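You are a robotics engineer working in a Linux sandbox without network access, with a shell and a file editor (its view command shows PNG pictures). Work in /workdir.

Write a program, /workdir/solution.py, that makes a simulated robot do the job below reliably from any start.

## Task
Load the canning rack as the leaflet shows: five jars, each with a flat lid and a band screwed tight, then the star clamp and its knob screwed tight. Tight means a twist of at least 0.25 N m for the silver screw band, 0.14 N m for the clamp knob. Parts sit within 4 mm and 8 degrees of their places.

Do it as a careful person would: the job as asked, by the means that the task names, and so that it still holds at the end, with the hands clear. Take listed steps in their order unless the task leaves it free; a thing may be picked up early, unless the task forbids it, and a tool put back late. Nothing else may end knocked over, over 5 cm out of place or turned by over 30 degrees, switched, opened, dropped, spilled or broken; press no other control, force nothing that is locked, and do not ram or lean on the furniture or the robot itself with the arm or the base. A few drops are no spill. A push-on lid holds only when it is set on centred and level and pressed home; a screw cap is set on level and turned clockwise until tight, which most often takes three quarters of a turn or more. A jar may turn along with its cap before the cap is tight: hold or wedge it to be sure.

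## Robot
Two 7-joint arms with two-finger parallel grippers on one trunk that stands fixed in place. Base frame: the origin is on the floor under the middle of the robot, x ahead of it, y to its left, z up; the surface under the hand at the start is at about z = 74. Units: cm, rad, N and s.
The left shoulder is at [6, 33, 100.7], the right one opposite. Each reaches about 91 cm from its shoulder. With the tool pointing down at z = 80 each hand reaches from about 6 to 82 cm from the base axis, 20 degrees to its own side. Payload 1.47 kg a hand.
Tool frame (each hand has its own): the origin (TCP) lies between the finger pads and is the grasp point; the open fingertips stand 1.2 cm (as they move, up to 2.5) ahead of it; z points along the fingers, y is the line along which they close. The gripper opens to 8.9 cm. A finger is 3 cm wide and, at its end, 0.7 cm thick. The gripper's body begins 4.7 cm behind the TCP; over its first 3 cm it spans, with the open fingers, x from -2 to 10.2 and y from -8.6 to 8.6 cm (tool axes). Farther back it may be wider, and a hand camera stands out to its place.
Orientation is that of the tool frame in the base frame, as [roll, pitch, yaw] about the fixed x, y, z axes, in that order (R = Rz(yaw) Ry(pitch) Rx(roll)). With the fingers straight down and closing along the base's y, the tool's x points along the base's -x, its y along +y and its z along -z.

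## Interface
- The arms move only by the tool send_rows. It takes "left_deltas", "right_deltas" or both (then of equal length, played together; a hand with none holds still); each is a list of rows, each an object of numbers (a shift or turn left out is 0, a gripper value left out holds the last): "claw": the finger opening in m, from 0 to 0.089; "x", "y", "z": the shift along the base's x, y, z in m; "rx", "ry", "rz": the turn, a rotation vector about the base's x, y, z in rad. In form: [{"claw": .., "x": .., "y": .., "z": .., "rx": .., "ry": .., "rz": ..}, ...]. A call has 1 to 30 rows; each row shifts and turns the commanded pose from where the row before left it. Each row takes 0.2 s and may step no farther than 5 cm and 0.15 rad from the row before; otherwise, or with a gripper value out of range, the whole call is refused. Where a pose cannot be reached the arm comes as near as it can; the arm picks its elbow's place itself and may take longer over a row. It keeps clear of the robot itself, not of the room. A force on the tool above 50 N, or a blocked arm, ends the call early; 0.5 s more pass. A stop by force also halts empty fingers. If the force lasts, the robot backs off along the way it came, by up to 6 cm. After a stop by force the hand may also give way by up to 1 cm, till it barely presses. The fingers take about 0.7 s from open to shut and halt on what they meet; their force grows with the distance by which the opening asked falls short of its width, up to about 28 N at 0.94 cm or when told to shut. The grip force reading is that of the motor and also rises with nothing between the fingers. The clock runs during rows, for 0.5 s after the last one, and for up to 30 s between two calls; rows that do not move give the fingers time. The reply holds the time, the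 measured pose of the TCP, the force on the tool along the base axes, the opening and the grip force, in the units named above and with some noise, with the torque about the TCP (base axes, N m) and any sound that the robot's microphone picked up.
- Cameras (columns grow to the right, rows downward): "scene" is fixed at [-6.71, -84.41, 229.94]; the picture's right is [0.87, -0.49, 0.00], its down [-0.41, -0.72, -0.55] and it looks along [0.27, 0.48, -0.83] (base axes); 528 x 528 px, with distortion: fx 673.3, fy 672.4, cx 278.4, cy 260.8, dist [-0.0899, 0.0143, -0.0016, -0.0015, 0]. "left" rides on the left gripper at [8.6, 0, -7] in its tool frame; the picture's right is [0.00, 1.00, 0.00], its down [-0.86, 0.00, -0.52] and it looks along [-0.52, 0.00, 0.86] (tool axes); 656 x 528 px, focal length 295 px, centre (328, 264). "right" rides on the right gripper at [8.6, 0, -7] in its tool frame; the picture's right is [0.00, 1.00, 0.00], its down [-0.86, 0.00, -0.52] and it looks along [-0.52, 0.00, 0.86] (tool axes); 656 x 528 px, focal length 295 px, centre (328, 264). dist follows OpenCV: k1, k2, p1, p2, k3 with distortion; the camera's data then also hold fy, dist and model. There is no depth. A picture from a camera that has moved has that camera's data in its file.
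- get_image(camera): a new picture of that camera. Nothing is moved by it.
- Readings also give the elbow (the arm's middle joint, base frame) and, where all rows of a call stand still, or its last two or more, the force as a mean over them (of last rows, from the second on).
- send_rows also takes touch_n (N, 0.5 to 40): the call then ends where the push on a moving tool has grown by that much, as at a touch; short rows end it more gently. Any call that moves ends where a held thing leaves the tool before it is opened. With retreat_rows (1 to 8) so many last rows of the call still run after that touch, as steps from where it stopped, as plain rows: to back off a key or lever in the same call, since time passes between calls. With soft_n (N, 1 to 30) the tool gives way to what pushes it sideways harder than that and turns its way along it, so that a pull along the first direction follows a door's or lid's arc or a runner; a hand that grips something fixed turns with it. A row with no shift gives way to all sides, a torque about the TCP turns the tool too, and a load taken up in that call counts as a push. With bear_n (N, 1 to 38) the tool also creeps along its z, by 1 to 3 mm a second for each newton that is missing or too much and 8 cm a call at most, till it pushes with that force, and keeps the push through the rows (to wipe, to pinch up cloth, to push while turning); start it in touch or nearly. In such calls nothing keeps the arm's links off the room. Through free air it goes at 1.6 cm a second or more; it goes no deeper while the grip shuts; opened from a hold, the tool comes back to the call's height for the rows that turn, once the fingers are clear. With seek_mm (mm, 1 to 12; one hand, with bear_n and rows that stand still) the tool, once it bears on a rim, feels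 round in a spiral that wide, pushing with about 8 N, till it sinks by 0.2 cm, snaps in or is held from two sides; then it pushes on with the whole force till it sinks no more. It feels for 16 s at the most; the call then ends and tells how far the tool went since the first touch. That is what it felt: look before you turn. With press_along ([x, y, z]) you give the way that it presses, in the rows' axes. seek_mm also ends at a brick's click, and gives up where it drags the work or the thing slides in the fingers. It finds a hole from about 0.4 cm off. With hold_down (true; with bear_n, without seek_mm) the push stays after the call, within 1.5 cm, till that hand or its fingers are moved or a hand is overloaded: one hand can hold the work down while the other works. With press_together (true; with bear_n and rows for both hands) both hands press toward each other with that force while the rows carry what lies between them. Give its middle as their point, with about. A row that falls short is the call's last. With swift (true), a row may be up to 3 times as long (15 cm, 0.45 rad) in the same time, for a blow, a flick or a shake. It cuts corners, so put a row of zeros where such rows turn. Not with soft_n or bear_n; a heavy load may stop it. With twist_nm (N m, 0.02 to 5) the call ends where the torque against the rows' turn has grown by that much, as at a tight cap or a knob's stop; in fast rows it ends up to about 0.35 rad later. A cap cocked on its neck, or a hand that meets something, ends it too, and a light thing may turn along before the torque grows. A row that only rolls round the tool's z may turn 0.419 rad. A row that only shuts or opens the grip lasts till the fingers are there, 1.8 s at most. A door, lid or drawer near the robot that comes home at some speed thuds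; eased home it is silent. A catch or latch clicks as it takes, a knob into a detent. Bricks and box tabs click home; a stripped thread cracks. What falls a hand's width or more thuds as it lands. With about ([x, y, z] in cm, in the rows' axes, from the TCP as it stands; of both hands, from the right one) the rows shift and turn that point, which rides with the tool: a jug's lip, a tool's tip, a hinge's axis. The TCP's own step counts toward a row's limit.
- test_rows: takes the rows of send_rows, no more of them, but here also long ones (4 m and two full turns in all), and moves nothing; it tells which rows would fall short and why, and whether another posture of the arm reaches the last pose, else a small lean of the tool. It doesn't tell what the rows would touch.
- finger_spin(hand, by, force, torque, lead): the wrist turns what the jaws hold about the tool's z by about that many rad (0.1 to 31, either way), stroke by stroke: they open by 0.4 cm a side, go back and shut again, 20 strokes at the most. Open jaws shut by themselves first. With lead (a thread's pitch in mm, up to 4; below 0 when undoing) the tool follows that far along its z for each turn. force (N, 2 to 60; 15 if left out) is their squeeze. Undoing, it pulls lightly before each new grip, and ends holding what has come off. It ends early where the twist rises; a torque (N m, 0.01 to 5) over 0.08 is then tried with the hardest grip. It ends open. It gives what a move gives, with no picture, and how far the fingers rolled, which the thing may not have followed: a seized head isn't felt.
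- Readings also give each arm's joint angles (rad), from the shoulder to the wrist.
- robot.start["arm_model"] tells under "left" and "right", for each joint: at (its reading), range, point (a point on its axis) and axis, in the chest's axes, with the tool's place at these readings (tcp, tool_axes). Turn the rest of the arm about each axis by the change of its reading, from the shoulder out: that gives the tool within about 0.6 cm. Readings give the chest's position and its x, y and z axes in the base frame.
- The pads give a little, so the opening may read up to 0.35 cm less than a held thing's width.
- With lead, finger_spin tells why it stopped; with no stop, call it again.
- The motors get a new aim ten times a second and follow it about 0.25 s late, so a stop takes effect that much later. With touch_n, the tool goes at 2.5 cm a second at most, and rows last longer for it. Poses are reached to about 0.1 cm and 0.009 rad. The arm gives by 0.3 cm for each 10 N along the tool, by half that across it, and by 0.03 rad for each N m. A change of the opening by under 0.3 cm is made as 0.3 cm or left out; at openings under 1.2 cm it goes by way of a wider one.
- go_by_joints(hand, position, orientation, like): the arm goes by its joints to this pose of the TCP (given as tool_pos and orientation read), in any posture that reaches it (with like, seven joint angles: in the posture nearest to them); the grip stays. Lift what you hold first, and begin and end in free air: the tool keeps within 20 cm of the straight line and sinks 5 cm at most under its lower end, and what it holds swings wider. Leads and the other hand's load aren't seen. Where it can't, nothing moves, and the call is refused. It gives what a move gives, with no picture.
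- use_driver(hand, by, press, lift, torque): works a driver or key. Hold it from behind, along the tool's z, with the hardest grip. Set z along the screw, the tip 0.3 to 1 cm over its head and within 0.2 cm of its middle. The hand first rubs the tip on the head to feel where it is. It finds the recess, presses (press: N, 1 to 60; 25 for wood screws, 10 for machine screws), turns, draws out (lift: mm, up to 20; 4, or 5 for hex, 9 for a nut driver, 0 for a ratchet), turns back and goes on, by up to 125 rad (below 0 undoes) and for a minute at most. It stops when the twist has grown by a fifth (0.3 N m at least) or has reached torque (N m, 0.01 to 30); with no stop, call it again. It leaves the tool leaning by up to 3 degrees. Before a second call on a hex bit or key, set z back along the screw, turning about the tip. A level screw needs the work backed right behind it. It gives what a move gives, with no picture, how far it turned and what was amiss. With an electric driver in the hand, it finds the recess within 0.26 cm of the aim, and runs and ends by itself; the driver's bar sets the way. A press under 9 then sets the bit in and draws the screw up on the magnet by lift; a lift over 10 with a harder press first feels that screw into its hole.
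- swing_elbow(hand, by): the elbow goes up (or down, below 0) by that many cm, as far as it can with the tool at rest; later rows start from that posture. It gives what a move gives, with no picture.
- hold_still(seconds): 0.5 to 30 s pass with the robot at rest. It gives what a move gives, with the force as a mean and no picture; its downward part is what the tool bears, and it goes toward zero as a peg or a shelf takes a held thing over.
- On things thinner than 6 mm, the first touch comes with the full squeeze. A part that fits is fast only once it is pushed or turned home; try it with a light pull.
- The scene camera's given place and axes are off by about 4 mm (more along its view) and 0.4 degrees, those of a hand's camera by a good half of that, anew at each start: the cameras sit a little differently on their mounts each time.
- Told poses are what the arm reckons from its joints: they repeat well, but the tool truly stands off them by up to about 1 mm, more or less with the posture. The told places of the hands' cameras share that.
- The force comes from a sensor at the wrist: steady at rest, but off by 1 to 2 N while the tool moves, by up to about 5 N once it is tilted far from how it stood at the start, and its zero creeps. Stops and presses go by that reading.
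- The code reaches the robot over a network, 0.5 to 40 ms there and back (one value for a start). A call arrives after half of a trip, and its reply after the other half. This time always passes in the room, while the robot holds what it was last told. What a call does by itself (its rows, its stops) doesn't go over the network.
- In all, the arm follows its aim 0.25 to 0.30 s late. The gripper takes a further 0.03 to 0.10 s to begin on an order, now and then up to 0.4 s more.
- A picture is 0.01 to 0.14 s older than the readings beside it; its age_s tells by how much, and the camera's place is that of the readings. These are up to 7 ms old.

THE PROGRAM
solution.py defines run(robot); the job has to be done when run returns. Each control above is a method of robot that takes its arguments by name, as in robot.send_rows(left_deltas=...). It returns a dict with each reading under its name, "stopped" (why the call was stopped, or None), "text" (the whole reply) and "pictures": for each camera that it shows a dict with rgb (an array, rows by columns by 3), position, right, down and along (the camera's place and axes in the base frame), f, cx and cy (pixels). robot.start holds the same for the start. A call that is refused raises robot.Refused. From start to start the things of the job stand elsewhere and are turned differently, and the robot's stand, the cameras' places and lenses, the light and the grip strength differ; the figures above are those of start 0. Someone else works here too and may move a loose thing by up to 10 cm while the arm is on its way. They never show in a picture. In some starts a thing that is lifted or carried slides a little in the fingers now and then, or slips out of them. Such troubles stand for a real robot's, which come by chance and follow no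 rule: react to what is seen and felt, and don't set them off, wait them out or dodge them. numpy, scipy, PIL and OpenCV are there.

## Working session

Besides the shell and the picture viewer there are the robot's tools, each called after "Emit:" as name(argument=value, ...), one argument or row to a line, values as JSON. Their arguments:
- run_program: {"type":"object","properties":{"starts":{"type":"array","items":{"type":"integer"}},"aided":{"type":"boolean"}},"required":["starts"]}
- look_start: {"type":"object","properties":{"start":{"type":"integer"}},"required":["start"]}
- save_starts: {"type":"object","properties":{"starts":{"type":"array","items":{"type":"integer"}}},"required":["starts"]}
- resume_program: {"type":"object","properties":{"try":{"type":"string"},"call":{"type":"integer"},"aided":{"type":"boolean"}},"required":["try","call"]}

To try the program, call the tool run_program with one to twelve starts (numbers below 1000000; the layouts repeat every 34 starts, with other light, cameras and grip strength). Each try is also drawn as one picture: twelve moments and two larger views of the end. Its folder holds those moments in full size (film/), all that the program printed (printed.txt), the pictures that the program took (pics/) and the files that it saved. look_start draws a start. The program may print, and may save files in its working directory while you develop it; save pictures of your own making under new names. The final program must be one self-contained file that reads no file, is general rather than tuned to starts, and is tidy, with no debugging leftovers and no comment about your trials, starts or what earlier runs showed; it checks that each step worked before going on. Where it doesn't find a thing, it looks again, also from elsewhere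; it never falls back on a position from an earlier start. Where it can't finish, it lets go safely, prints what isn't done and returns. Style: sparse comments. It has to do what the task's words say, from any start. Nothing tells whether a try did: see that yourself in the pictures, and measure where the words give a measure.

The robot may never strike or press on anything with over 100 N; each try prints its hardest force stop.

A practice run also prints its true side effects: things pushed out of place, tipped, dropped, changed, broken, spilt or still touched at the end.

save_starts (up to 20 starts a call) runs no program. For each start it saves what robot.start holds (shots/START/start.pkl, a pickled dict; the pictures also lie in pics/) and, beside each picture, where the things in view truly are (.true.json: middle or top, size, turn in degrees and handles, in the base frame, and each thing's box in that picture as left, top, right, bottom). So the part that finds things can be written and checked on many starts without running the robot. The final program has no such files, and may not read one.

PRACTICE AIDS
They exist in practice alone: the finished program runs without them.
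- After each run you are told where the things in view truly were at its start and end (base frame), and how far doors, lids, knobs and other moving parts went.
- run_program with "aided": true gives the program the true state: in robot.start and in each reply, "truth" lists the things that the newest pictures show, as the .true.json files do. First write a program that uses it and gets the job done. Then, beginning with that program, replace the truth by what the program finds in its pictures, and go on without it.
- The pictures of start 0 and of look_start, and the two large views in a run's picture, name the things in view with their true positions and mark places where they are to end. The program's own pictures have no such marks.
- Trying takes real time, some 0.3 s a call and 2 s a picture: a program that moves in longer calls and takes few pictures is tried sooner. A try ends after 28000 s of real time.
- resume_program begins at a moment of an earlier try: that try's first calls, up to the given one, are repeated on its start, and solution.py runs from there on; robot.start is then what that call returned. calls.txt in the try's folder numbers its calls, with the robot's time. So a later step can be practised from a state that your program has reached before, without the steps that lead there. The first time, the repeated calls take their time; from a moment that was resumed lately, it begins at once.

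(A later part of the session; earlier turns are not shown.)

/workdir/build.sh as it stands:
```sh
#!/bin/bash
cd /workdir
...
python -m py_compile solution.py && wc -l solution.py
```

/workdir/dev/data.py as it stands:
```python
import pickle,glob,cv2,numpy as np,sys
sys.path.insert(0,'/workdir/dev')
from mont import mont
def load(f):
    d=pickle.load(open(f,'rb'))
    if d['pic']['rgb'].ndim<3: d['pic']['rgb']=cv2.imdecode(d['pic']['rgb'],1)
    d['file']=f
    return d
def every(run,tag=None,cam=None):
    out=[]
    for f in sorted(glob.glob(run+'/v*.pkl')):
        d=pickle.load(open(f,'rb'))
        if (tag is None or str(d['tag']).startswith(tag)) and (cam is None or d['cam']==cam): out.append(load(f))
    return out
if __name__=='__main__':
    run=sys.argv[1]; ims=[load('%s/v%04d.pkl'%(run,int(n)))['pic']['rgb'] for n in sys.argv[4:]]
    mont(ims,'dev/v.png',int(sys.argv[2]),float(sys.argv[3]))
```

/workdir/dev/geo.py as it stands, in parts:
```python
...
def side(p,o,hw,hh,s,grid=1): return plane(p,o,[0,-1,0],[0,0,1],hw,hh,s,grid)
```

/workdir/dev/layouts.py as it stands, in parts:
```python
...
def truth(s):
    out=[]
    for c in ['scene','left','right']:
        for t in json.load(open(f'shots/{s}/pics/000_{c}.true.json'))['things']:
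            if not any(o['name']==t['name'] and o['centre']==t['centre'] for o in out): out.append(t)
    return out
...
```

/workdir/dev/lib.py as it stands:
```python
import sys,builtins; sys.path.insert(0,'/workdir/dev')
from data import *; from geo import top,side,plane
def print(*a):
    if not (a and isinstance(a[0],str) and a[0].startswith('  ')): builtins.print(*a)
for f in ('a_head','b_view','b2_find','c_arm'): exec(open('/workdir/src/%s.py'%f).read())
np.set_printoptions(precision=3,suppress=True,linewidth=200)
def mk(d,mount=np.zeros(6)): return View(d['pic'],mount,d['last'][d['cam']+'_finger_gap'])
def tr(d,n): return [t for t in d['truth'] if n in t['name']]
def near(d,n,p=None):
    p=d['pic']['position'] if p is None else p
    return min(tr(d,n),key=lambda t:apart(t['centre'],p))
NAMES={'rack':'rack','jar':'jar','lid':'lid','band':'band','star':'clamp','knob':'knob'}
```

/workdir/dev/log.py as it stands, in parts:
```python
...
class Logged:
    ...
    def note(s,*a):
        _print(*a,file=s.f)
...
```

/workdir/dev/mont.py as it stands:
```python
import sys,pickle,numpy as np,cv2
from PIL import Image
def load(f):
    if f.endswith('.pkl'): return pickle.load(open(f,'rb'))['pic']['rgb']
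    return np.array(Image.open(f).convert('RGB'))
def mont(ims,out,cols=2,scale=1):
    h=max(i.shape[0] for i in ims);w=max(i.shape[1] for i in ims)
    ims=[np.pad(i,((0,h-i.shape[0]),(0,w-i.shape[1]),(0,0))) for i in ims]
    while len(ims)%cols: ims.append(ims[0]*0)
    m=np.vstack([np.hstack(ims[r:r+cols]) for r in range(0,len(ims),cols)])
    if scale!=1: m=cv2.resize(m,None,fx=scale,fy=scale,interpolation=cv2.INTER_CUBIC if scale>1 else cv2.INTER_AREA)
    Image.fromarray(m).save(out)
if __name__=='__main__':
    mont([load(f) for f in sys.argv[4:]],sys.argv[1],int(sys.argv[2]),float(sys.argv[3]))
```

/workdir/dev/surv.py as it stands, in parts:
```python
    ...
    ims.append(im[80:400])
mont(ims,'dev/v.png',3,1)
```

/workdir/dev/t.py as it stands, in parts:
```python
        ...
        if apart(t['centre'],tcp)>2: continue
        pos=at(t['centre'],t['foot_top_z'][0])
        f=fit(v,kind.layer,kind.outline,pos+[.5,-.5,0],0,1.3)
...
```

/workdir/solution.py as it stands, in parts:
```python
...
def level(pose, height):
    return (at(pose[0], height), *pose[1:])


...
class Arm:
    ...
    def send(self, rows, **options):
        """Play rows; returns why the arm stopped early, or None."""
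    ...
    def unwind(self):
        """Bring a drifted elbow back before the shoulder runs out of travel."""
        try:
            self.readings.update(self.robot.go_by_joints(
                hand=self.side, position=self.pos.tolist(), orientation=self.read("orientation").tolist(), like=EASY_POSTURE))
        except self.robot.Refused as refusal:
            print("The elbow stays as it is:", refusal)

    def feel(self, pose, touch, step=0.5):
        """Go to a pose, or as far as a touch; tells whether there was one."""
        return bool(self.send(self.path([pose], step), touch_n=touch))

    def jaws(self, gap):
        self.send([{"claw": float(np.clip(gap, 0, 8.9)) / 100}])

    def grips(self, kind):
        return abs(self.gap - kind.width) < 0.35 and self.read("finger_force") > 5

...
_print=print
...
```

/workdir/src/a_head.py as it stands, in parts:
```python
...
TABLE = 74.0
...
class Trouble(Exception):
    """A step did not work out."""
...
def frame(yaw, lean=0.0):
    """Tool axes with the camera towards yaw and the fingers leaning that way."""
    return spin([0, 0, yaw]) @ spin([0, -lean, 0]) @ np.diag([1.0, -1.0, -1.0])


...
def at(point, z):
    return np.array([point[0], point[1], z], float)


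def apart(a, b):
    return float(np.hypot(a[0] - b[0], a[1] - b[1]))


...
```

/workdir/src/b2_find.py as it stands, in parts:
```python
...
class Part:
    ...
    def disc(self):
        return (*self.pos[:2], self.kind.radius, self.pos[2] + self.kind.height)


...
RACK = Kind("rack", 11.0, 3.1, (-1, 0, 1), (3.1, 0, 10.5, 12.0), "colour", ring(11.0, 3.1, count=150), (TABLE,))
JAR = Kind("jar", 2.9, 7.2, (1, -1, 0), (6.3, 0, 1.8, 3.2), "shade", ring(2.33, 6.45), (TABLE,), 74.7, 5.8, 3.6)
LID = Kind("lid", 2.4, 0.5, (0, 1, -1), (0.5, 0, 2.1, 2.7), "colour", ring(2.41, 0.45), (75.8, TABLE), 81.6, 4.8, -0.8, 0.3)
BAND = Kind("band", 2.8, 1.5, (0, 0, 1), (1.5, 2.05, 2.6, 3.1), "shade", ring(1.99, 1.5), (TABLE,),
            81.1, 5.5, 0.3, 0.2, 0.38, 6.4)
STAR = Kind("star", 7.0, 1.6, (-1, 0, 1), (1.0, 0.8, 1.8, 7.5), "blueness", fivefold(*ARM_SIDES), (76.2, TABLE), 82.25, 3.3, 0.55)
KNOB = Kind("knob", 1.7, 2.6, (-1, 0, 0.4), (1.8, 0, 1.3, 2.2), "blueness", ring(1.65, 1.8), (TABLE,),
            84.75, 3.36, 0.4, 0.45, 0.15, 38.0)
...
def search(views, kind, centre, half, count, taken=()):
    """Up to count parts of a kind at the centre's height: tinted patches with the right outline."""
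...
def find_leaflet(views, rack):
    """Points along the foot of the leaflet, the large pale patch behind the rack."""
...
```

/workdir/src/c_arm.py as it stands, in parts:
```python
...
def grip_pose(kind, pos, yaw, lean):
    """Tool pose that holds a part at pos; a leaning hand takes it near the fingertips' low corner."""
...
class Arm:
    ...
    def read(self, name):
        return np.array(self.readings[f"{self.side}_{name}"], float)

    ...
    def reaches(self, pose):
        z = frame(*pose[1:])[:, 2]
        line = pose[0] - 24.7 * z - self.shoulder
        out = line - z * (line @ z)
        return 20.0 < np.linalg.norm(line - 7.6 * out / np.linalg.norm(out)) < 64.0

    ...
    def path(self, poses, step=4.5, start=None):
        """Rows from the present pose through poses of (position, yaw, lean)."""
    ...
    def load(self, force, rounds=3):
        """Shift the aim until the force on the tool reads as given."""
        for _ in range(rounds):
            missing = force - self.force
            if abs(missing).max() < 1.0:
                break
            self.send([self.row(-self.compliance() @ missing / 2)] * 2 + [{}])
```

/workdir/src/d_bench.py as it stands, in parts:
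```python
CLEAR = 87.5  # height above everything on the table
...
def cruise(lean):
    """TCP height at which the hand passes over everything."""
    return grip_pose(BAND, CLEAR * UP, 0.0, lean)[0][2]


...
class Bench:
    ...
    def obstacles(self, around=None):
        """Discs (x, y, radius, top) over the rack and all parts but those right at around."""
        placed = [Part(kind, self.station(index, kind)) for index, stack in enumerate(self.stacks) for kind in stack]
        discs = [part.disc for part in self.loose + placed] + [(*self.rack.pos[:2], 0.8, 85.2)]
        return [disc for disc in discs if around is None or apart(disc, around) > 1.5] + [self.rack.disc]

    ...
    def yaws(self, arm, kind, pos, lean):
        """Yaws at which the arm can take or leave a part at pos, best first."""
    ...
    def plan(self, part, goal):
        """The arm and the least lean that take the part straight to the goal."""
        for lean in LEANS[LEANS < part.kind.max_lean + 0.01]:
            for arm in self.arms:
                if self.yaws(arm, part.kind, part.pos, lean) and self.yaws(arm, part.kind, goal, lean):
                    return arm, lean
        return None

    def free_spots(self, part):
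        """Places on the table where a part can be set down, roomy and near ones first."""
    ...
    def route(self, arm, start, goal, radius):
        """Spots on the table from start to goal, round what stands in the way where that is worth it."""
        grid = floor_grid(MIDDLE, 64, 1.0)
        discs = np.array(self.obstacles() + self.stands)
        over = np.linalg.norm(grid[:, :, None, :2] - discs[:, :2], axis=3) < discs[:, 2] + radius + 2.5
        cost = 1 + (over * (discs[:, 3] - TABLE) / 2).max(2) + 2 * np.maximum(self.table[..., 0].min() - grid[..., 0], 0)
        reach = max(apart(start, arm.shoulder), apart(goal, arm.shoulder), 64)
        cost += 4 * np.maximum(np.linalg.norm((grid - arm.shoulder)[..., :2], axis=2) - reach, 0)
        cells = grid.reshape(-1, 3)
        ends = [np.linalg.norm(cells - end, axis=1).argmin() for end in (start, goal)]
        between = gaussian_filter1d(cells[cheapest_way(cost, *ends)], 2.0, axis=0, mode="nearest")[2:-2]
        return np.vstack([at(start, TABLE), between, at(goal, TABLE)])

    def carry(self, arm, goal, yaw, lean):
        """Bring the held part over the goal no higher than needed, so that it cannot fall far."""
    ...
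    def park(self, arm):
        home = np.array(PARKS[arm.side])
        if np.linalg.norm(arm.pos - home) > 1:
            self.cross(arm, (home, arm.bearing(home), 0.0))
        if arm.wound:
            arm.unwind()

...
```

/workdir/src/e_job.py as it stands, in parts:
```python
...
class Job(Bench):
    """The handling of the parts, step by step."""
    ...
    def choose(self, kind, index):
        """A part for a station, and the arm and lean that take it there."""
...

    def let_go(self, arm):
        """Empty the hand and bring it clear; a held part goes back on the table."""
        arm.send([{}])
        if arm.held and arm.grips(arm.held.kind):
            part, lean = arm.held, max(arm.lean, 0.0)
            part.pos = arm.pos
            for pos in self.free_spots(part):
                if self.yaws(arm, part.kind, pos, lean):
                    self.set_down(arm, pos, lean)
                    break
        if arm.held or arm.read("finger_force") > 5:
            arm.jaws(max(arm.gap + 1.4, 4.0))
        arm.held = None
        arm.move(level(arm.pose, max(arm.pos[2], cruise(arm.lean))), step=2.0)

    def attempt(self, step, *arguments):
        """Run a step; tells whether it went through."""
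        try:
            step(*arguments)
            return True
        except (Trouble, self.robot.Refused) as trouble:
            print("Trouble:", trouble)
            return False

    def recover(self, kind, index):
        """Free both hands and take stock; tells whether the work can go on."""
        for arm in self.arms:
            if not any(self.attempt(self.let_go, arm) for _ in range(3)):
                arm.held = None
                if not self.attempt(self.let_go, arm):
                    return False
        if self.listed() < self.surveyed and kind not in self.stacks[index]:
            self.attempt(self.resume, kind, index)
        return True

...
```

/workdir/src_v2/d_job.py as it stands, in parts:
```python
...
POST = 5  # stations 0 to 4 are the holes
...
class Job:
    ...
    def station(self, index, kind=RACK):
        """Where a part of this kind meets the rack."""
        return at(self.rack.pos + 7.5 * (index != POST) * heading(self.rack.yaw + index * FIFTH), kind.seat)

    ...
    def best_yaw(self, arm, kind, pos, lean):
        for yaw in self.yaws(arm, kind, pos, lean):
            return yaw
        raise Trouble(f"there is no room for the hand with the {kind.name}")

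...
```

```bash
cd /workdir && cat > dev/plan.py <<'E'
from lib import *
from layouts import truth
for f in ('d_bench','e_job'): exec(open('/workdir/src/%s.py'%f).read())
import types,time
class FArm(Arm):
    pos=property(lambda s:s.P[0]); yaw=property(lambda s:s.P[1]); lean=property(lambda s:s.P[2]); axes=property(lambda s:frame(*s.P[1:]))
    def move(s,*poses,step=4.5): s.trace+=poses; s.P=poses[-1]
class Sim(Job):
    def pick(s,arm,part,lean):
        yaw=s.best_yaw(arm,part.kind,part.pos,lean); arm.P=grip_pose(part.kind,part.pos,yaw,lean)
        arm.held, arm.offset, arm.twist = part, arm.axes.T @ (part.pos - arm.pos), part.yaw - arm.yaw
        s.loose.remove(part); arm.trace=[arm.P]
    def put(s,arm,pos,lean):
        s.carry(arm,pos,s.best_yaw(arm,arm.held.kind,pos,lean),lean)
        tr=np.array([p[0]+frame(*p[1:])@arm.offset for p in arm.trace]); s.traces.append((arm.held.kind,tr))
        s.unreach+=sum(not arm.reaches(p) for p in arm.trace)
        s.note.append('%s%s%.2f'%(arm.held.kind.name[0],arm.side[0].upper(),lean) if lean else arm.held.kind.name[0]+arm.side[0].upper())
    def set_down(s,arm,pos,lean):
        s.put(arm,pos,lean); s.note[-1]+='>'; arm.held.pos=pos; s.loose.append(arm.held); arm.held=None
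    def survey(s): raise Trouble('none')
ims=[]; L=[]
for k in range(34):
    d=pickle.load(open(f'shots/{k}/start.pkl','rb')); R=types.SimpleNamespace(start=d)
    J=Sim(R); J.arms=[FArm(R,a.side,a.readings) for a in J.arms]; J.traces=[]; J.note=[]; J.unreach=0
    for t in truth(k):
        kind={'rack':RACK,'jar':JAR,'lid':LID,'band':BAND,'clamp':STAR,'knob':KNOB}[t['name'].split()[-1]]
        p=Part(kind,at(t['centre'],t['foot_top_z'][0]),np.radians(t['yaw']+90))
        if kind is RACK: J.rack=p
        else: J.loose.append(p)
    start=[p.disc for p in J.loose+[J.rack]]
    J.leaflet=np.array([J.rack.pos+[21,y,0] for y in range(-21,22)])
    J.table = cv2.convexHull(np.float32([part.pos[:2] for part in J.loose + [J.rack]]))
    J.stands = [(*part.pos[:2], 8.0, part.disc[3]) for part in J.loose if part.pos[2] > TABLE]
    for kind in (JAR, LID, BAND):
        places = [part.pos for part in J.loose if part.kind is kind]
        arm = min(J.arms, key=lambda arm: sum(apart(pos, arm.shoulder) for pos in places))
        J.steps += [(kind, index) for index in sorted(range(POST), key=lambda i: -apart(J.station(i), arm.shoulder))]
    J.steps+=[(STAR,5),(KNOB,5)]; t0=time.time()
    for kind,i in J.steps:
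        try:
            part,arm,lean=J.choose(kind,i); J.pick(arm,part,lean); J.put(arm,J.station(i,kind),lean); arm.held=None
        except Trouble as e:
            if str(e)!='none': J.note.append('!!'+str(e))
        J.stacks[i].append(kind)
    ln=[np.linalg.norm(np.diff(t,axis=0),axis=1).sum() for _,t in J.traces]; L+=ln
    print(k,' '.join(J.note),'unreach',J.unreach,'%.0fs'%(time.time()-t0))
    im=np.full((300,480,3),255,'u1'); px=lambda p:(int((72-p[1])*4),int((97-p[0])*4))
    for c in start: cv2.circle(im,px(c),int(c[2]*4),(0,0,0),1)
    for kind,t in J.traces:
        for a,b in zip(t,t[1:]): cv2.line(im,px(a),px(b),{'jar':(255,0,0),'lid':(200,160,0),'band':(0,160,0)}.get(kind.name,(0,0,255)),1 if max(a[2],b[2])<77.5 else 2)
    ims.append(im)
print(np.mean(L)); mont(ims[:9],'dev/v.png',3,1)
E
python dev/plan.py
```

```text
0 jL jL jL jL jL lR lL lR lR lR bL bL bL bR sL unreach 0 4s
1 jL jL jL jL jL0.30 lR lL lR lR lR bL bR bL bR sL unreach 2 5s
2 jL jL jL jL jL lL lL lL0.05 lR0.15 lR0.15 bL bL bL bR0.15 sL unreach 0 6s
3 jL0.05 jL jL jL jL lL0.25 lR0.05> lL lR0.10 lR0.10 lR bL0.05 bL bR0.10 bL0.55> bL0.10 sL0.05 unreach 0 8s
4 jL jL jL jL !!the jar is out of reach lR lR lR lR lR bL bL bR bR sL unreach 0 7s
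5 jL jL jL jL jL lR lL lR lR lR bL bL bL bL sL unreach 0 6s
6 jL jL jL jL jL lL lL0.10 lR0.15 lR lR bL bL bL bR sL unreach 0 7s
7 jL jL jL jL jL lR0.30 lR0.20 lR lR lR bL bL bL bR sL unreach 0 7s
8 jL0.15 jL0.15 jL jL jL lR0.15> lL0.15 lR> lL0.20 lR0.20 lR lR bL0.15 bL bL0.15 bR sL0.25 unreach 0 10s
9 jL jL jL jL jL lL0.30 lR0.30> lL lR0.20 lR0.20 lR0.25 bL bL bR0.20 bL0.20 sL0.05 unreach 0 6s
10 jL jL jL jL jL lL0.05 lR0.10 lR lR lR bL bL bR bR sL unreach 0 5s
11 jL jL jL jL jL lL lL0.10 lL0.10 lR0.15 lR bL bL bL bL sL unreach 0 7s
12 jL jL jL jL jL lR0.10 lR0.10 lR lR lR bL bL bR bL sL unreach 0 5s
13 jL jL jL jL jL lL lL0.05 lL0.20 lR0.10 lR bL bL bL bL sL unreach 0 4s
14 jL jL jL jL jL lL0.25 lR0.20 lR0.10 lR lR bL bL bL bR sL unreach 0 5s
15 jL jL jL jL jL lR lR lR lR lR bL bL bR bR sL unreach 0 4s
16 jL jL jL jL jL lL lL lL lR lR bL bL bL bR sL unreach 0 5s
17 jL jL jL jL jL lR0.20> lL0.20 lR0.30 lR0.05 lR0.20 lR0.25 bL bL bR0.05 bR sL unreach 0 7s
18 jL jL jL jL jL lL0.05 lL0.20 lR lR lR bL bL bL bL0.30> bL sL unreach 0 5s
19 jL jL jL jL jL lL lL0.15 lR lR lR bL bL bL bR sL unreach 0 5s
20 jL jL jL jL jL lR0.25 lR0.25 lR lR lR bL bL bL bR0.35> bL sL unreach 0 5s
21 jL jL jL jL jL0.05 lL lL lL0.05 lR lR bL bL bR0.15 bR sL unreach 0 4s
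22 jL jL jL jL jL lL lL0.05 lR lR lR bL bL bR bR sL unreach 0 4s
23 jL jL jL jL jL lR0.25> lL lR> lL lR0.20 lR0.05 lR0.10 bL bL bR0.20 bR0.05 sL unreach 0 6s
24 jL jL jL jL jL lL0.20 lR0.20> lL lR0.30 lR0.25 lR0.10 bL bL bL bR> bL0.15 sL unreach 0 6s
25 jL jL jL jL jL lL lR lR lR lR bL bL bL bR sL unreach 0 4s
26 jL jL jL jL jL lL0.10 lL0.25 lL0.30 lR0.20 lR0.15 bL bL bL bL0.15 sL0.10 unreach 0 6s
27 jL jL jL jL jL lR lR lR lR lR bL bL bL bR sL unreach 0 5s
28 jL jL jL jL jL lL lL0.20 lL0.20 lR0.30 lR0.15 bL bL bL bL0.05 sL unreach 0 8s
29 jL jL jL jL jL lL lL0.15 lR lR lR0.05 bL bL bR bL0.05 sL unreach 0 8s
30 jL jL jL jL jL lL lL0.05 lL0.10 lL0.20 lR0.10 bL bL bL bL sL unreach 0 7s
31 jR jL jL jL jL lR0.20 lR0.10 lR lR lR bL bL bR bR sL unreach 0 7s
32 jL jL jL jL jL0.35 lR0.05 lR lR lR0.05 !!the lid is out of reach bL bR bR !!the band is out of reach !!the band is out of reach sL unreach 0 9s
33 jL jL jL jL jL lR lR lR lR lR0.40> lR0.20 bL bL bR bR sL unreach 0 5s
43.56134085933754
```

View /workdir/dev/v.png

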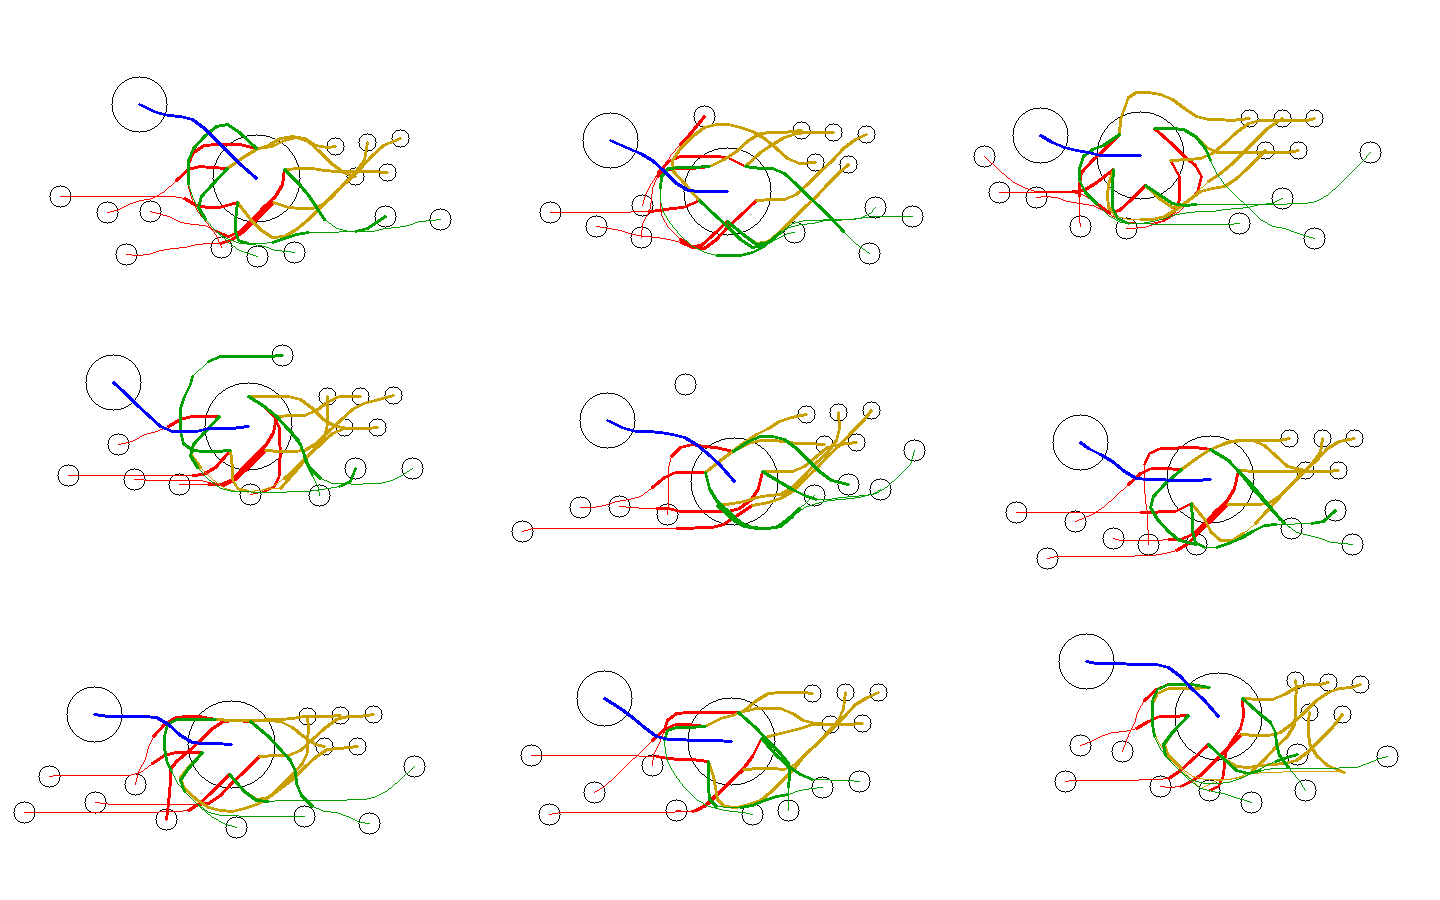

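```bash
cd /workdir && python - <<'E'
import sys; sys.path.insert(0,'dev')
from layouts import *
from mont import mont
for s in (4,32,1,33): print(s,[(t['name'].split()[-1][0],t['centre'][:2]) for t in truth(s)])
mont([pickle.load(open(f'shots/{s}/start.pkl','rb'))['pictures']['scene']['rgb'] for s in (4,32)],'dev/v.png',2,1.3)
E
cat > dev/t.py <<'E'
from lib import *
import re
for R in sorted(glob.glob('runs/0[12]*_start*')):
    fs=sorted(glob.glob(R+'/v*.pkl'))[:6]
    if len(fs)<6: continue
    D=[load(f) for f in fs]
    if not all(d['tag']=='survey' for d in D): continue
    V=[mk(d) for d in D]; rk=search(V,RACK,np.array([58,12,74.]),45,1)[0]
    L=find_leaflet(V,rk)-rk.pos
    if len(L): print(R[5:],int(R.split('start')[1])%34,rk.pos[:2].round(0),'dx',np.percentile(L[:,0],[0,50,90]).round(0),'dy',L[[0,-1],1].round(0),'abs',(np.median(L[:,0])+rk.pos[0]).round(0))
    else: print(R,'none')
E
python dev/t.py
```

```text
4 [('r', [51.7, 8.4]), ('j', [43.3, 25.2]), ('l', [68.4, -9.5]), ('j', [45.4, 37.1]), ('l', [68.9, -17.6]), ('j', [39.2, 61.3]), ('l', [69.5, -25.8]), ('j', [75.8, 20.6]), ('l', [60.9, -14.1]), ('j', [45.2, 46.9]), ('l', [61.4, -22.2]), ('c', [66.8, 40.2]), ('b', [48.2, -11.5]), ('b', [59.3, -36.6]), ('b', [49.6, -28.2]), ('b', [51.0, -20.2])]
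32 [('r', [52.7, 10.3]), ('j', [72.1, 16.9]), ('l', [76.4, -10.2]), ('j', [57.8, 61.8]), ('l', [75.5, -18.3]), ('j', [45.4, 34.7]), ('l', [74.5, -26.5]), ('j', [54.7, 33.3]), ('l', [68.2, -13.4]), ('j', [52.7, 43.4]), ('l', [67.2, -21.5]), ('c', [70.2, 44.3]), ('b', [76.7, 3.8]), ('b', [47.6, -34.3]), ('b', [46.0, -14.0]), ('b', [57.1, -32.6])]
1 [('r', [49.2, 10.1]), ('j', [37.7, 31.7]), ('l', [64.4, -8.3]), ('j', [67.9, 15.8]), ('l', [63.8, -16.4]), ('j', [40.3, 43.0]), ('l', [63.3, -24.6]), ('j', [45.7, 31.3]), ('l', [56.3, -11.8]), ('j', [43.8, 54.3]), ('l', [55.8, -20.0]), ('c', [61.8, 39.4]), ('b', [45.2, -26.8]), ('b', [43.0, -36.1]), ('b', [33.7, -25.3]), ('b', [38.8, -6.7])]
33 [('r', [55.6, 5.2]), ('j', [45.1, 26.8]), ('l', [74.4, -15.9]), ('j', [51.1, 55.4]), ('l', [73.7, -24.1]), ('j', [47.4, 36.8]), ('l', [73.1, -32.3]), ('j', [54.7, 26.8]), ('l', [66.3, -19.4]), ('j', [55.9, 37.3]), ('l', [65.6, -27.6]), ('c', [69.5, 39.7]), ('b', [55.3, -13.5]), ('b', [46.3, -26.1]), ('b', [69.2, -42.4]), ('b', [45.5, -15.6])]
runs/020_start3 none
021_start0 0 [52.  8.] dx [17. 18. 19.] dy [-26.  17.] abs 71.0
021_start22 22 [56. 10.] dx [15. 16. 17.] dy [-33.  10.] abs 72.0
runs/021_start3 none
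runs/021_start9 none
022_start22 22 [56. 10.] dx [15. 16. 17.] dy [-33.  10.] abs 72.0
023_start22 22 [56. 10.] dx [15. 16. 17.] dy [-33.  10.] abs 72.0
024_start69 1 [49. 10.] dx [25. 27. 28.] dy [-29.  14.] abs 76.0
024_start70 2 [58. 27.] dx [15. 16. 17.] dy [-35.   6.] abs 74.0
024_start72 4 [52.  8.] dx [30. 30. 30.] dy [-16.  26.] abs 82.0
024_start73 5 [52. 10.] dx [18. 20. 21.] dy [-29.  14.] abs 72.0
024_start74 6 [61. 14.] dx [16. 16. 16.] dy [-24.  18.] abs 77.0
024_start75 7 [62.  9.] dx [19. 22. 24.] dy [-25.  19.] abs 83.0
024_start76 8 [68.  8.] dx [17. 20. 22.] dy [-23.  20.] abs 88.0
024_start78 10 [56. 10.] dx [24. 25. 27.] dy [-16.  26.] abs 81.0
024_start79 11 [63. 19.] dx [15. 15. 15.] dy [-22.  20.] abs 78.0
024_start80 12 [56. 10.] dx [21. 21. 22.] dy [-17.  25.] abs 77.0
024_start81 13 [61. 20.] dx [19. 20. 22.] dy [-19.  23.] abs 82.0
024_start82 14 [62. 11.] dx [21. 21. 21.] dy [-21.  21.] abs 83.0
```

View /workdir/dev/v.png

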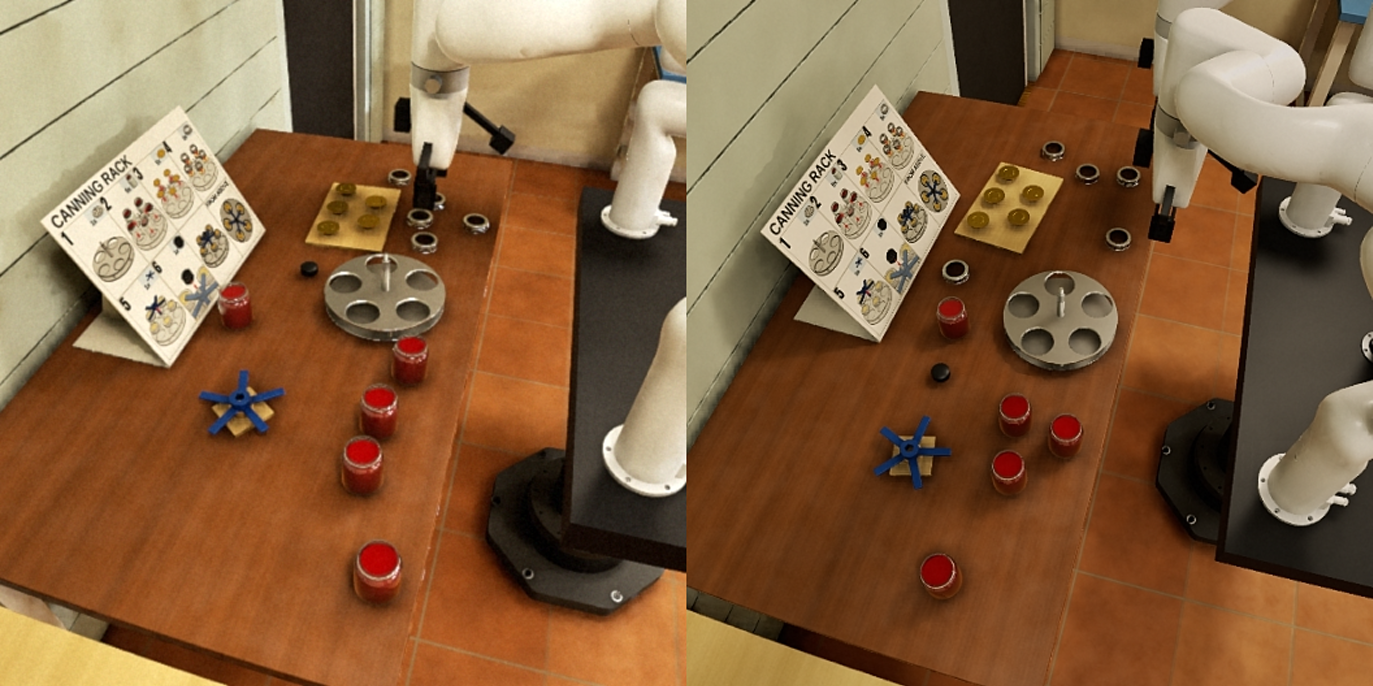

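```bash
cd /workdir && cat > dev/ed.py <<'E'
def sub(f,a,b,n=1):
    f=f if '/' in f or f.endswith('.sh') else 'src/'+f
    s=open(f).read(); assert a in s,(f,a); open(f,'w').write(s.replace(a,b) if n==0 else s.replace(a,b,n))
E
python - <<'E'
import sys; sys.path.insert(0,'dev')
from ed import sub
sub('d_bench.py','discs = np.array(self.obstacles() + self.stands)\n        over','discs = np.array(self.obstacles() + self.stands + [(x, y, 4.0, CLEAR) for x, y, _ in self.leaflet[::3]])\n        over')
s=open('src/e_job.py').read()
a=s.index('    def let_go('); b=s.index('    def attempt(')
s=s[:a]+'''    def let_go(self, arm, right_here):
        """Empty the hand and bring it clear; a held part goes back on the table."""
        arm.send([{}])
        if arm.held and arm.grips(arm.held.kind):
            part, lean = arm.held, max(arm.lean, 0.0)
            part.pos = arm.pos
            spot = next((pos for pos in self.free_spots(part) if self.yaws(arm, part.kind, pos, lean)), None)
            if right_here or spot is None:
                arm.feel(level(arm.pose, TABLE), 3.0)
            else:
                self.set_down(arm, spot, lean)
        if arm.held or arm.read("finger_force") > 5:
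            arm.jaws(max(arm.gap + 1.4, 4.0))
        arm.held = None
        arm.move(level(arm.pose, max(arm.pos[2], cruise(arm.lean))), step=2.0)

'''+s[b:]
open('src/e_job.py','w').write(s)
sub('e_job.py','''            if not any(self.attempt(self.let_go, arm) for _ in range(3)):
                arm.held = None
                if not self.attempt(self.let_go, arm):
                    return False
''','''            if not any(self.attempt(self.let_go, arm, right_here) for right_here in (False, False, True)):
                return False
''')
sub('dev/plan.py',"J.leaflet=np.array([J.rack.pos+[21,y,0] for y in range(-21,22)])","X=max([16]+[p.pos[0]-J.rack.pos[0]+6 for p in J.loose if -16<p.pos[1]-J.rack.pos[1]<20]); J.leaflet=np.array([J.rack.pos+[X,y,0] for y in range(-16,21)])")
E
python dev/plan.py | grep -E "!!|>|unreach [1-9]"
cat > dev/e9.py <<'E'
_prep=Job.prepare
def prep(s):
    _prep(s)
    s.steps=[(k,i) for k in (JAR,LID) for i in (s.steps[0][1],s.steps[3][1])]+[(BAND,s.steps[3][1])]
    for a in s.arms:
        s.park(a); j=a.read('joint angles'); a.unwind(); _print(a.side,j,a.read('joint angles'),a.pos)
Job.prepare=prep
E
./build.sh final && python -m pyflakes solution.py; ./build.sh dev/e9.py
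```

```text
3 jL0.05 jL jL jL jL lL0.25 lR0.05> lL lR0.10 lR0.10 lR bL0.05 bL bR0.10 bL0.55> bL0.10 sL0.05 unreach 0 5s
8 jL0.15 jL0.15 jL jL jL lR0.15> lL0.15 lR> lL0.20 lR0.20 lR lR bL0.15 bL bL0.15 bR sL0.25 unreach 0 6s
9 jL jL jL jL jL lL0.30 lR0.30> lL lR0.20 lR0.20 lR0.25 bL bL bR0.20 bL0.20 sL0.05 unreach 0 5s
17 jL jL jL jL jL lR0.30> lL0.20 lR0.30 lR0.05 lR0.20 lR0.25 bL bL bR0.05 bR sL unreach 0 6s
20 jL jL jL jL jL lR0.25 lR0.25 lR lR lR bL bL bL bR0.35> bL sL unreach 0 5s
23 jL jL jL jL jL lR0.25> lL lR> lL lR0.20 lR0.05 lR0.10 bL bL bR0.20 bR0.05 sL unreach 0 5s
24 jL jL jL jL jL lL0.20 lR0.20> lL lR0.30 lR0.25 lR0.10 bL bL bL bR> bL0.15 sL unreach 0 5s
25 jL jL jL jL jL lL lR lR lR lL0.40> lR bL bL bL bR sL0.60> sL unreach 0 5s
26 jL jL jL jL jL lL0.10 lL0.25 lL0.30 lR0.20 lR0.15 bL bL bL bL0.15 sL0.55> sL unreach 0 5s
32 jL jL jL jL jL lR0.05 lR lR lR0.05 lR0.20 bL bR bR bL0.30> bL0.15 sL unreach 0 4s
33 jL jL jL jL jL lR lR lR lR lR0.55> lL0.30 bL bL bR bR sL unreach 0 5s
1157 solution.py
1227 solution.py
python3.13: No module named pyflakes
```

Emit:
run_program(
  starts=[71,77,85],
  aided=true,
)

```text
start 71: the program ran to its end; ended at 293 s after 172 calls; force stops 0; side effects: none; picture: runs/027_start71/film.png
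truly, at the start (base frame, cm): round canning rack middle [65.5, 10.0, 79.6], turned -90.0 degrees; open strawberry jam jar middle [48.3, 9.3, 77.6], turned -148.0 degrees; flat gold lid middle [72.9, -9.9, 76.0], turned -89.0 degrees; open strawberry jam jar middle [52.2, 38.5, 77.6], turned 148.0 degrees; flat gold lid middle [73.0, -18.1, 76.0], turned -89.0 degrees; open strawberry jam jar middle [53.2, 54.9, 77.6], turned -162.0 degrees; flat gold lid middle [73.1, -26.3, 76.0], turned -89.0 degrees; open strawberry jam jar middle [50.9, 27.1, 77.6], turned -112.0 degrees; flat gold lid middle [65.1, -14.1, 76.0], turned -89.0 degrees; open strawberry jam jar middle [60.9, 42.3, 77.6], turned -90.0 degrees; flat gold lid middle [65.2, -22.3, 76.0], turned -89.0 degrees; blue star clamp middle [76.5, 43.6, 77.0], turned -31.0 degrees; silver screw band middle [48.1, -7.8, 74.7], turned -8.0 degrees; silver screw band middle [54.9, -31.1, 74.7], turned 86.0 degrees; silver screw band middle [54.8, -16.9, 74.7], turned -98.0 degrees; silver screw band middle [83.1, 1.3, 74.7], turned -31.0 degrees
truly, at the end (base frame, cm): round canning rack middle [63.5, 15.7, 79.6], turned -90.0 degrees; open strawberry jam jar middle [57.5, 11.2, 78.3], turned -164.0 degrees; flat gold lid middle [72.9, -9.9, 76.0], turned -89.0 degrees; open strawberry jam jar middle [52.2, 38.5, 77.6], turned 148.0 degrees; flat gold lid middle [57.5, 11.3, 81.8], turned -70.0 degrees; open strawberry jam jar middle [53.2, 54.9, 77.6], turned -162.0 degrees; flat gold lid middle [73.1, -26.3, 76.0], turned -89.0 degrees; open strawberry jam jar middle [71.0, 15.9, 78.3], turned -119.0 degrees; flat gold lid middle [70.9, 15.8, 81.8], turned -64.0 degrees; open strawberry jam jar middle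 [60.9, 42.3, 77.6], turned -90.0 degrees; flat gold lid middle [65.2, -22.3, 76.0], turned -89.0 degrees; blue star clamp middle [76.5, 43.6, 77.0], turned -31.0 degrees; silver screw band middle [57.5, 11.2, 81.5], turned -7.0 degrees; silver screw band middle [54.9, -31.1, 74.7], turned 86.0 degrees; silver screw band middle [54.8, -16.9, 74.7], turned -98.0 degrees; silver screw band middle [83.1, 1.3, 74.7], turned -31.0 degrees
left [ 0.386 -0.654 -0.738  2.267 -0.428  1.41   0.412] [-0.574 -0.45  -0.005  2.293 -0.002  1.299 -0.002] [ 35.02  51.96 102.94]
right [-0.316 -0.497 -0.169  2.32  -0.089  1.312  0.086] [-0.511 -0.489 -0.012  2.321 -0.01   1.309  0.009] [ 35.01 -49.97 103.  ]
The rack is loaded.

start 77: the program ran to its end; ended at 430 s after 257 calls; force stops 0; side effects: none; picture: runs/027_start77/film.png
truly, at the start (base frame, cm): round canning rack middle [64.2, 17.6, 79.6], turned -85.0 degrees; open strawberry jam jar middle [49.0, 37.0, 77.6], turned 142.0 degrees; flat gold lid middle [77.1, -4.4, 76.0], turned -80.0 degrees; open strawberry jam jar middle [52.3, 46.7, 77.6], turned -93.0 degrees; flat gold lid middle [78.5, -12.5, 76.0], turned -80.0 degrees; open strawberry jam jar middle [59.0, 66.9, 77.6], turned 66.0 degrees; flat gold lid middle [79.9, -20.6, 76.0], turned -80.0 degrees; open strawberry jam jar middle [58.5, 34.9, 77.6], turned -179.0 degrees; flat gold lid middle [70.1, -9.8, 76.0], turned -80.0 degrees; open strawberry jam jar middle [53.9, 55.7, 77.6], turned -70.0 degrees; flat gold lid middle [71.5, -17.9, 76.0], turned -80.0 degrees; blue star clamp middle [73.1, 54.6, 77.0], turned -24.0 degrees; silver screw band middle [51.3, 0.6, 74.7], turned -15.0 degrees; silver screw band middle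 [59.5, -20.9, 74.7], turned 166.0 degrees; silver screw band middle [49.5, -10.0, 74.7], turned -48.0 degrees; silver screw band middle [48.5, -27.6, 74.7], turned -33.0 degrees
truly, at the end (base frame, cm): round canning rack middle [64.2, 17.5, 79.6], turned -85.0 degrees; open strawberry jam jar middle [58.5, 12.5, 78.3], turned 114.0 degrees; flat gold lid middle [77.1, -4.4, 76.0], turned -80.0 degrees; open strawberry jam jar middle [52.3, 46.7, 77.6], turned -93.0 degrees; flat gold lid middle [78.5, -12.5, 76.0], turned -80.0 degrees; open strawberry jam jar middle [59.0, 66.9, 77.6], turned 66.0 degrees; flat gold lid middle [79.9, -20.6, 76.0], turned -80.0 degrees; open strawberry jam jar middle [71.7, 18.3, 78.3], turned -171.0 degrees; flat gold lid middle [71.7, 18.3, 81.8], turned -58.0 degrees; open strawberry jam jar middle [53.9, 55.7, 77.6], turned -70.0 degrees; flat gold lid middle [58.6, 12.5, 81.8], turned -53.0 degrees; blue star clamp middle [73.1, 54.6, 77.0], turned -24.0 degrees; silver screw band middle [58.5, 12.5, 81.5], turned -2.0 degrees; silver screw band middle [59.5, -20.9, 74.7], turned 166.0 degrees; silver screw band middle [49.5, -10.0, 74.7], turned -48.0 degrees; silver screw band middle [48.5, -27.6, 74.7], turned -33.0 degrees
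left [-1.206 -0.527  0.501  2.285  0.251  1.337 -0.243] [-0.574 -0.452 -0.003  2.293 -0.003  1.3    0.002] [ 34.91  51.96 103.  ]
right [-0.696 -0.496  0.133  2.323  0.068  1.311 -0.066] [-0.524 -0.494 -0.007  2.327 -0.002  1.307  0.   ] [ 34.83 -49.99 102.94]
Trouble: the jar is no longer under the hand
Trouble: the jar has been moved
Trouble: the left arm did not arrive (stopped in row 5 (left hand): the held thing left the tool; the commanded pose is now the measured one)
The rack is loaded.

start 85: the program ran to its end; ended at 288 s after 168 calls; force stops 0; side effects: none; picture: runs/027_start85/film.png
truly, at the start (base frame, cm): round canning rack middle [63.5, 9.7, 79.6], turned -96.0 degrees; open strawberry jam jar middle [45.3, 30.2, 77.6], turned -87.0 degrees; flat gold lid middle [77.9, -11.0, 76.0], turned -77.0 degrees; open strawberry jam jar middle [48.4, 41.5, 77.6], turned -93.0 degrees; flat gold lid middle [79.7, -19.0, 76.0], turned -77.0 degrees; open strawberry jam jar middle [49.8, 53.0, 77.6], turned -35.0 degrees; flat gold lid middle [81.5, -27.0, 76.0], turned -77.0 degrees; open strawberry jam jar middle [46.1, 14.1, 77.6], turned 102.0 degrees; flat gold lid middle [71.2, -16.8, 76.0], turned -77.0 degrees; open strawberry jam jar middle [55.9, 42.3, 77.6], turned -90.0 degrees; flat gold lid middle [73.0, -24.8, 76.0], turned -77.0 degrees; blue star clamp middle [67.6, 39.2, 77.0], turned -89.0 degrees; silver screw band middle [45.0, -7.4, 74.7], turned 15.0 degrees; silver screw band middle [43.1, -37.8, 74.7], turned -123.0 degrees; silver screw band middle [55.0, -11.2, 74.7], turned 4.0 degrees; silver screw band middle [51.6, -37.4, 74.7], turned 90.0 degrees
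truly, at the end (base frame, cm): round canning rack middle [63.5, 9.7, 79.6], turned -96.0 degrees; open strawberry jam jar middle [57.0, 5.9, 78.3], turned -127.0 degrees; flat gold lid middle [71.0, 8.9, 81.8], turned -70.0 degrees; open strawberry jam jar middle [48.4, 41.5, 77.6], turned -93.0 degrees; flat gold lid middle [79.7, -19.0, 76.0], turned -77.0 degrees; open strawberry jam jar middle [49.8, 53.0, 77.6], turned -35.0 degrees; flat gold lid middle [81.5, -27.0, 76.0], turned -77.0 degrees; open strawberry jam jar middle [70.9, 8.9, 78.3], turned 106.0 degrees; flat gold lid middle [57.0, 5.9, 81.8], turned -63.0 degrees; open strawberry jam jar middle [55.9, 42.3, 77.6], turned -90.0 degrees; flat gold lid middle [73.0, -24.8, 76.0], turned -77.0 degrees; blue star clamp middle [67.6, 39.2, 77.0], turned -89.0 degrees; silver screw band middle [45.0, -7.4, 74.7], turned 15.0 degrees; silver screw band middle [43.1, -37.8, 74.7], turned -123.0 degrees; silver screw band middle [57.0, 5.9, 81.5], turned 3.0 degrees; silver screw band middle [51.6, -37.4, 74.7], turned 90.0 degrees
left [ 0.487 -0.716 -0.796  2.258 -0.494  1.449  0.475] [-0.574 -0.447 -0.003  2.288 -0.007  1.304  0.002] [ 34.99  52.03 103.03]
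right [-0.297 -0.497 -0.19   2.318 -0.091  1.314  0.089] [-0.527 -0.487 -0.005  2.318  0.002  1.309  0.   ] [ 35.03 -50.01 103.02]
The rack is loaded.
```

```bash
cd /workdir && ls && cat build.sh && wc -l src/*.py && ls runs | tail -30
```

```text
__pycache__
build.sh
dev
pics
runs
shots
solution.py
src
src_v1
src_v2
start0
#!/bin/bash
cd /workdir
if [ "$1" = final ]; then cat src/a_head.py src/b_view.py src/b2_find.py src/c_arm.py src/d_bench.py src/e_job.py | grep -v '# dev$' > solution.py
else cat src/a_head.py src/b_view.py src/b2_find.py src/c_arm.py src/d_bench.py src/e_job.py dev/log.py $@ > solution.py; fi
python -m py_compile solution.py && wc -l solution.py
   51 src/a_head.py
  154 src/b2_find.py
  134 src/b_view.py
  155 src/c_arm.py
  296 src/d_bench.py
  386 src/e_job.py
 1176 total
014_start105
015_start0
016_start0
018_start3
018_start42
019_start3
020_start3
021_start0
021_start22
021_start3
021_start9
022_start22
023_start22
024_start69
024_start70
024_start72
024_start73
024_start74
024_start75
024_start76
024_start78
024_start79
024_start80
024_start81
024_start82
025_start73
026_start82
027_start71
027_start77
027_start85
```

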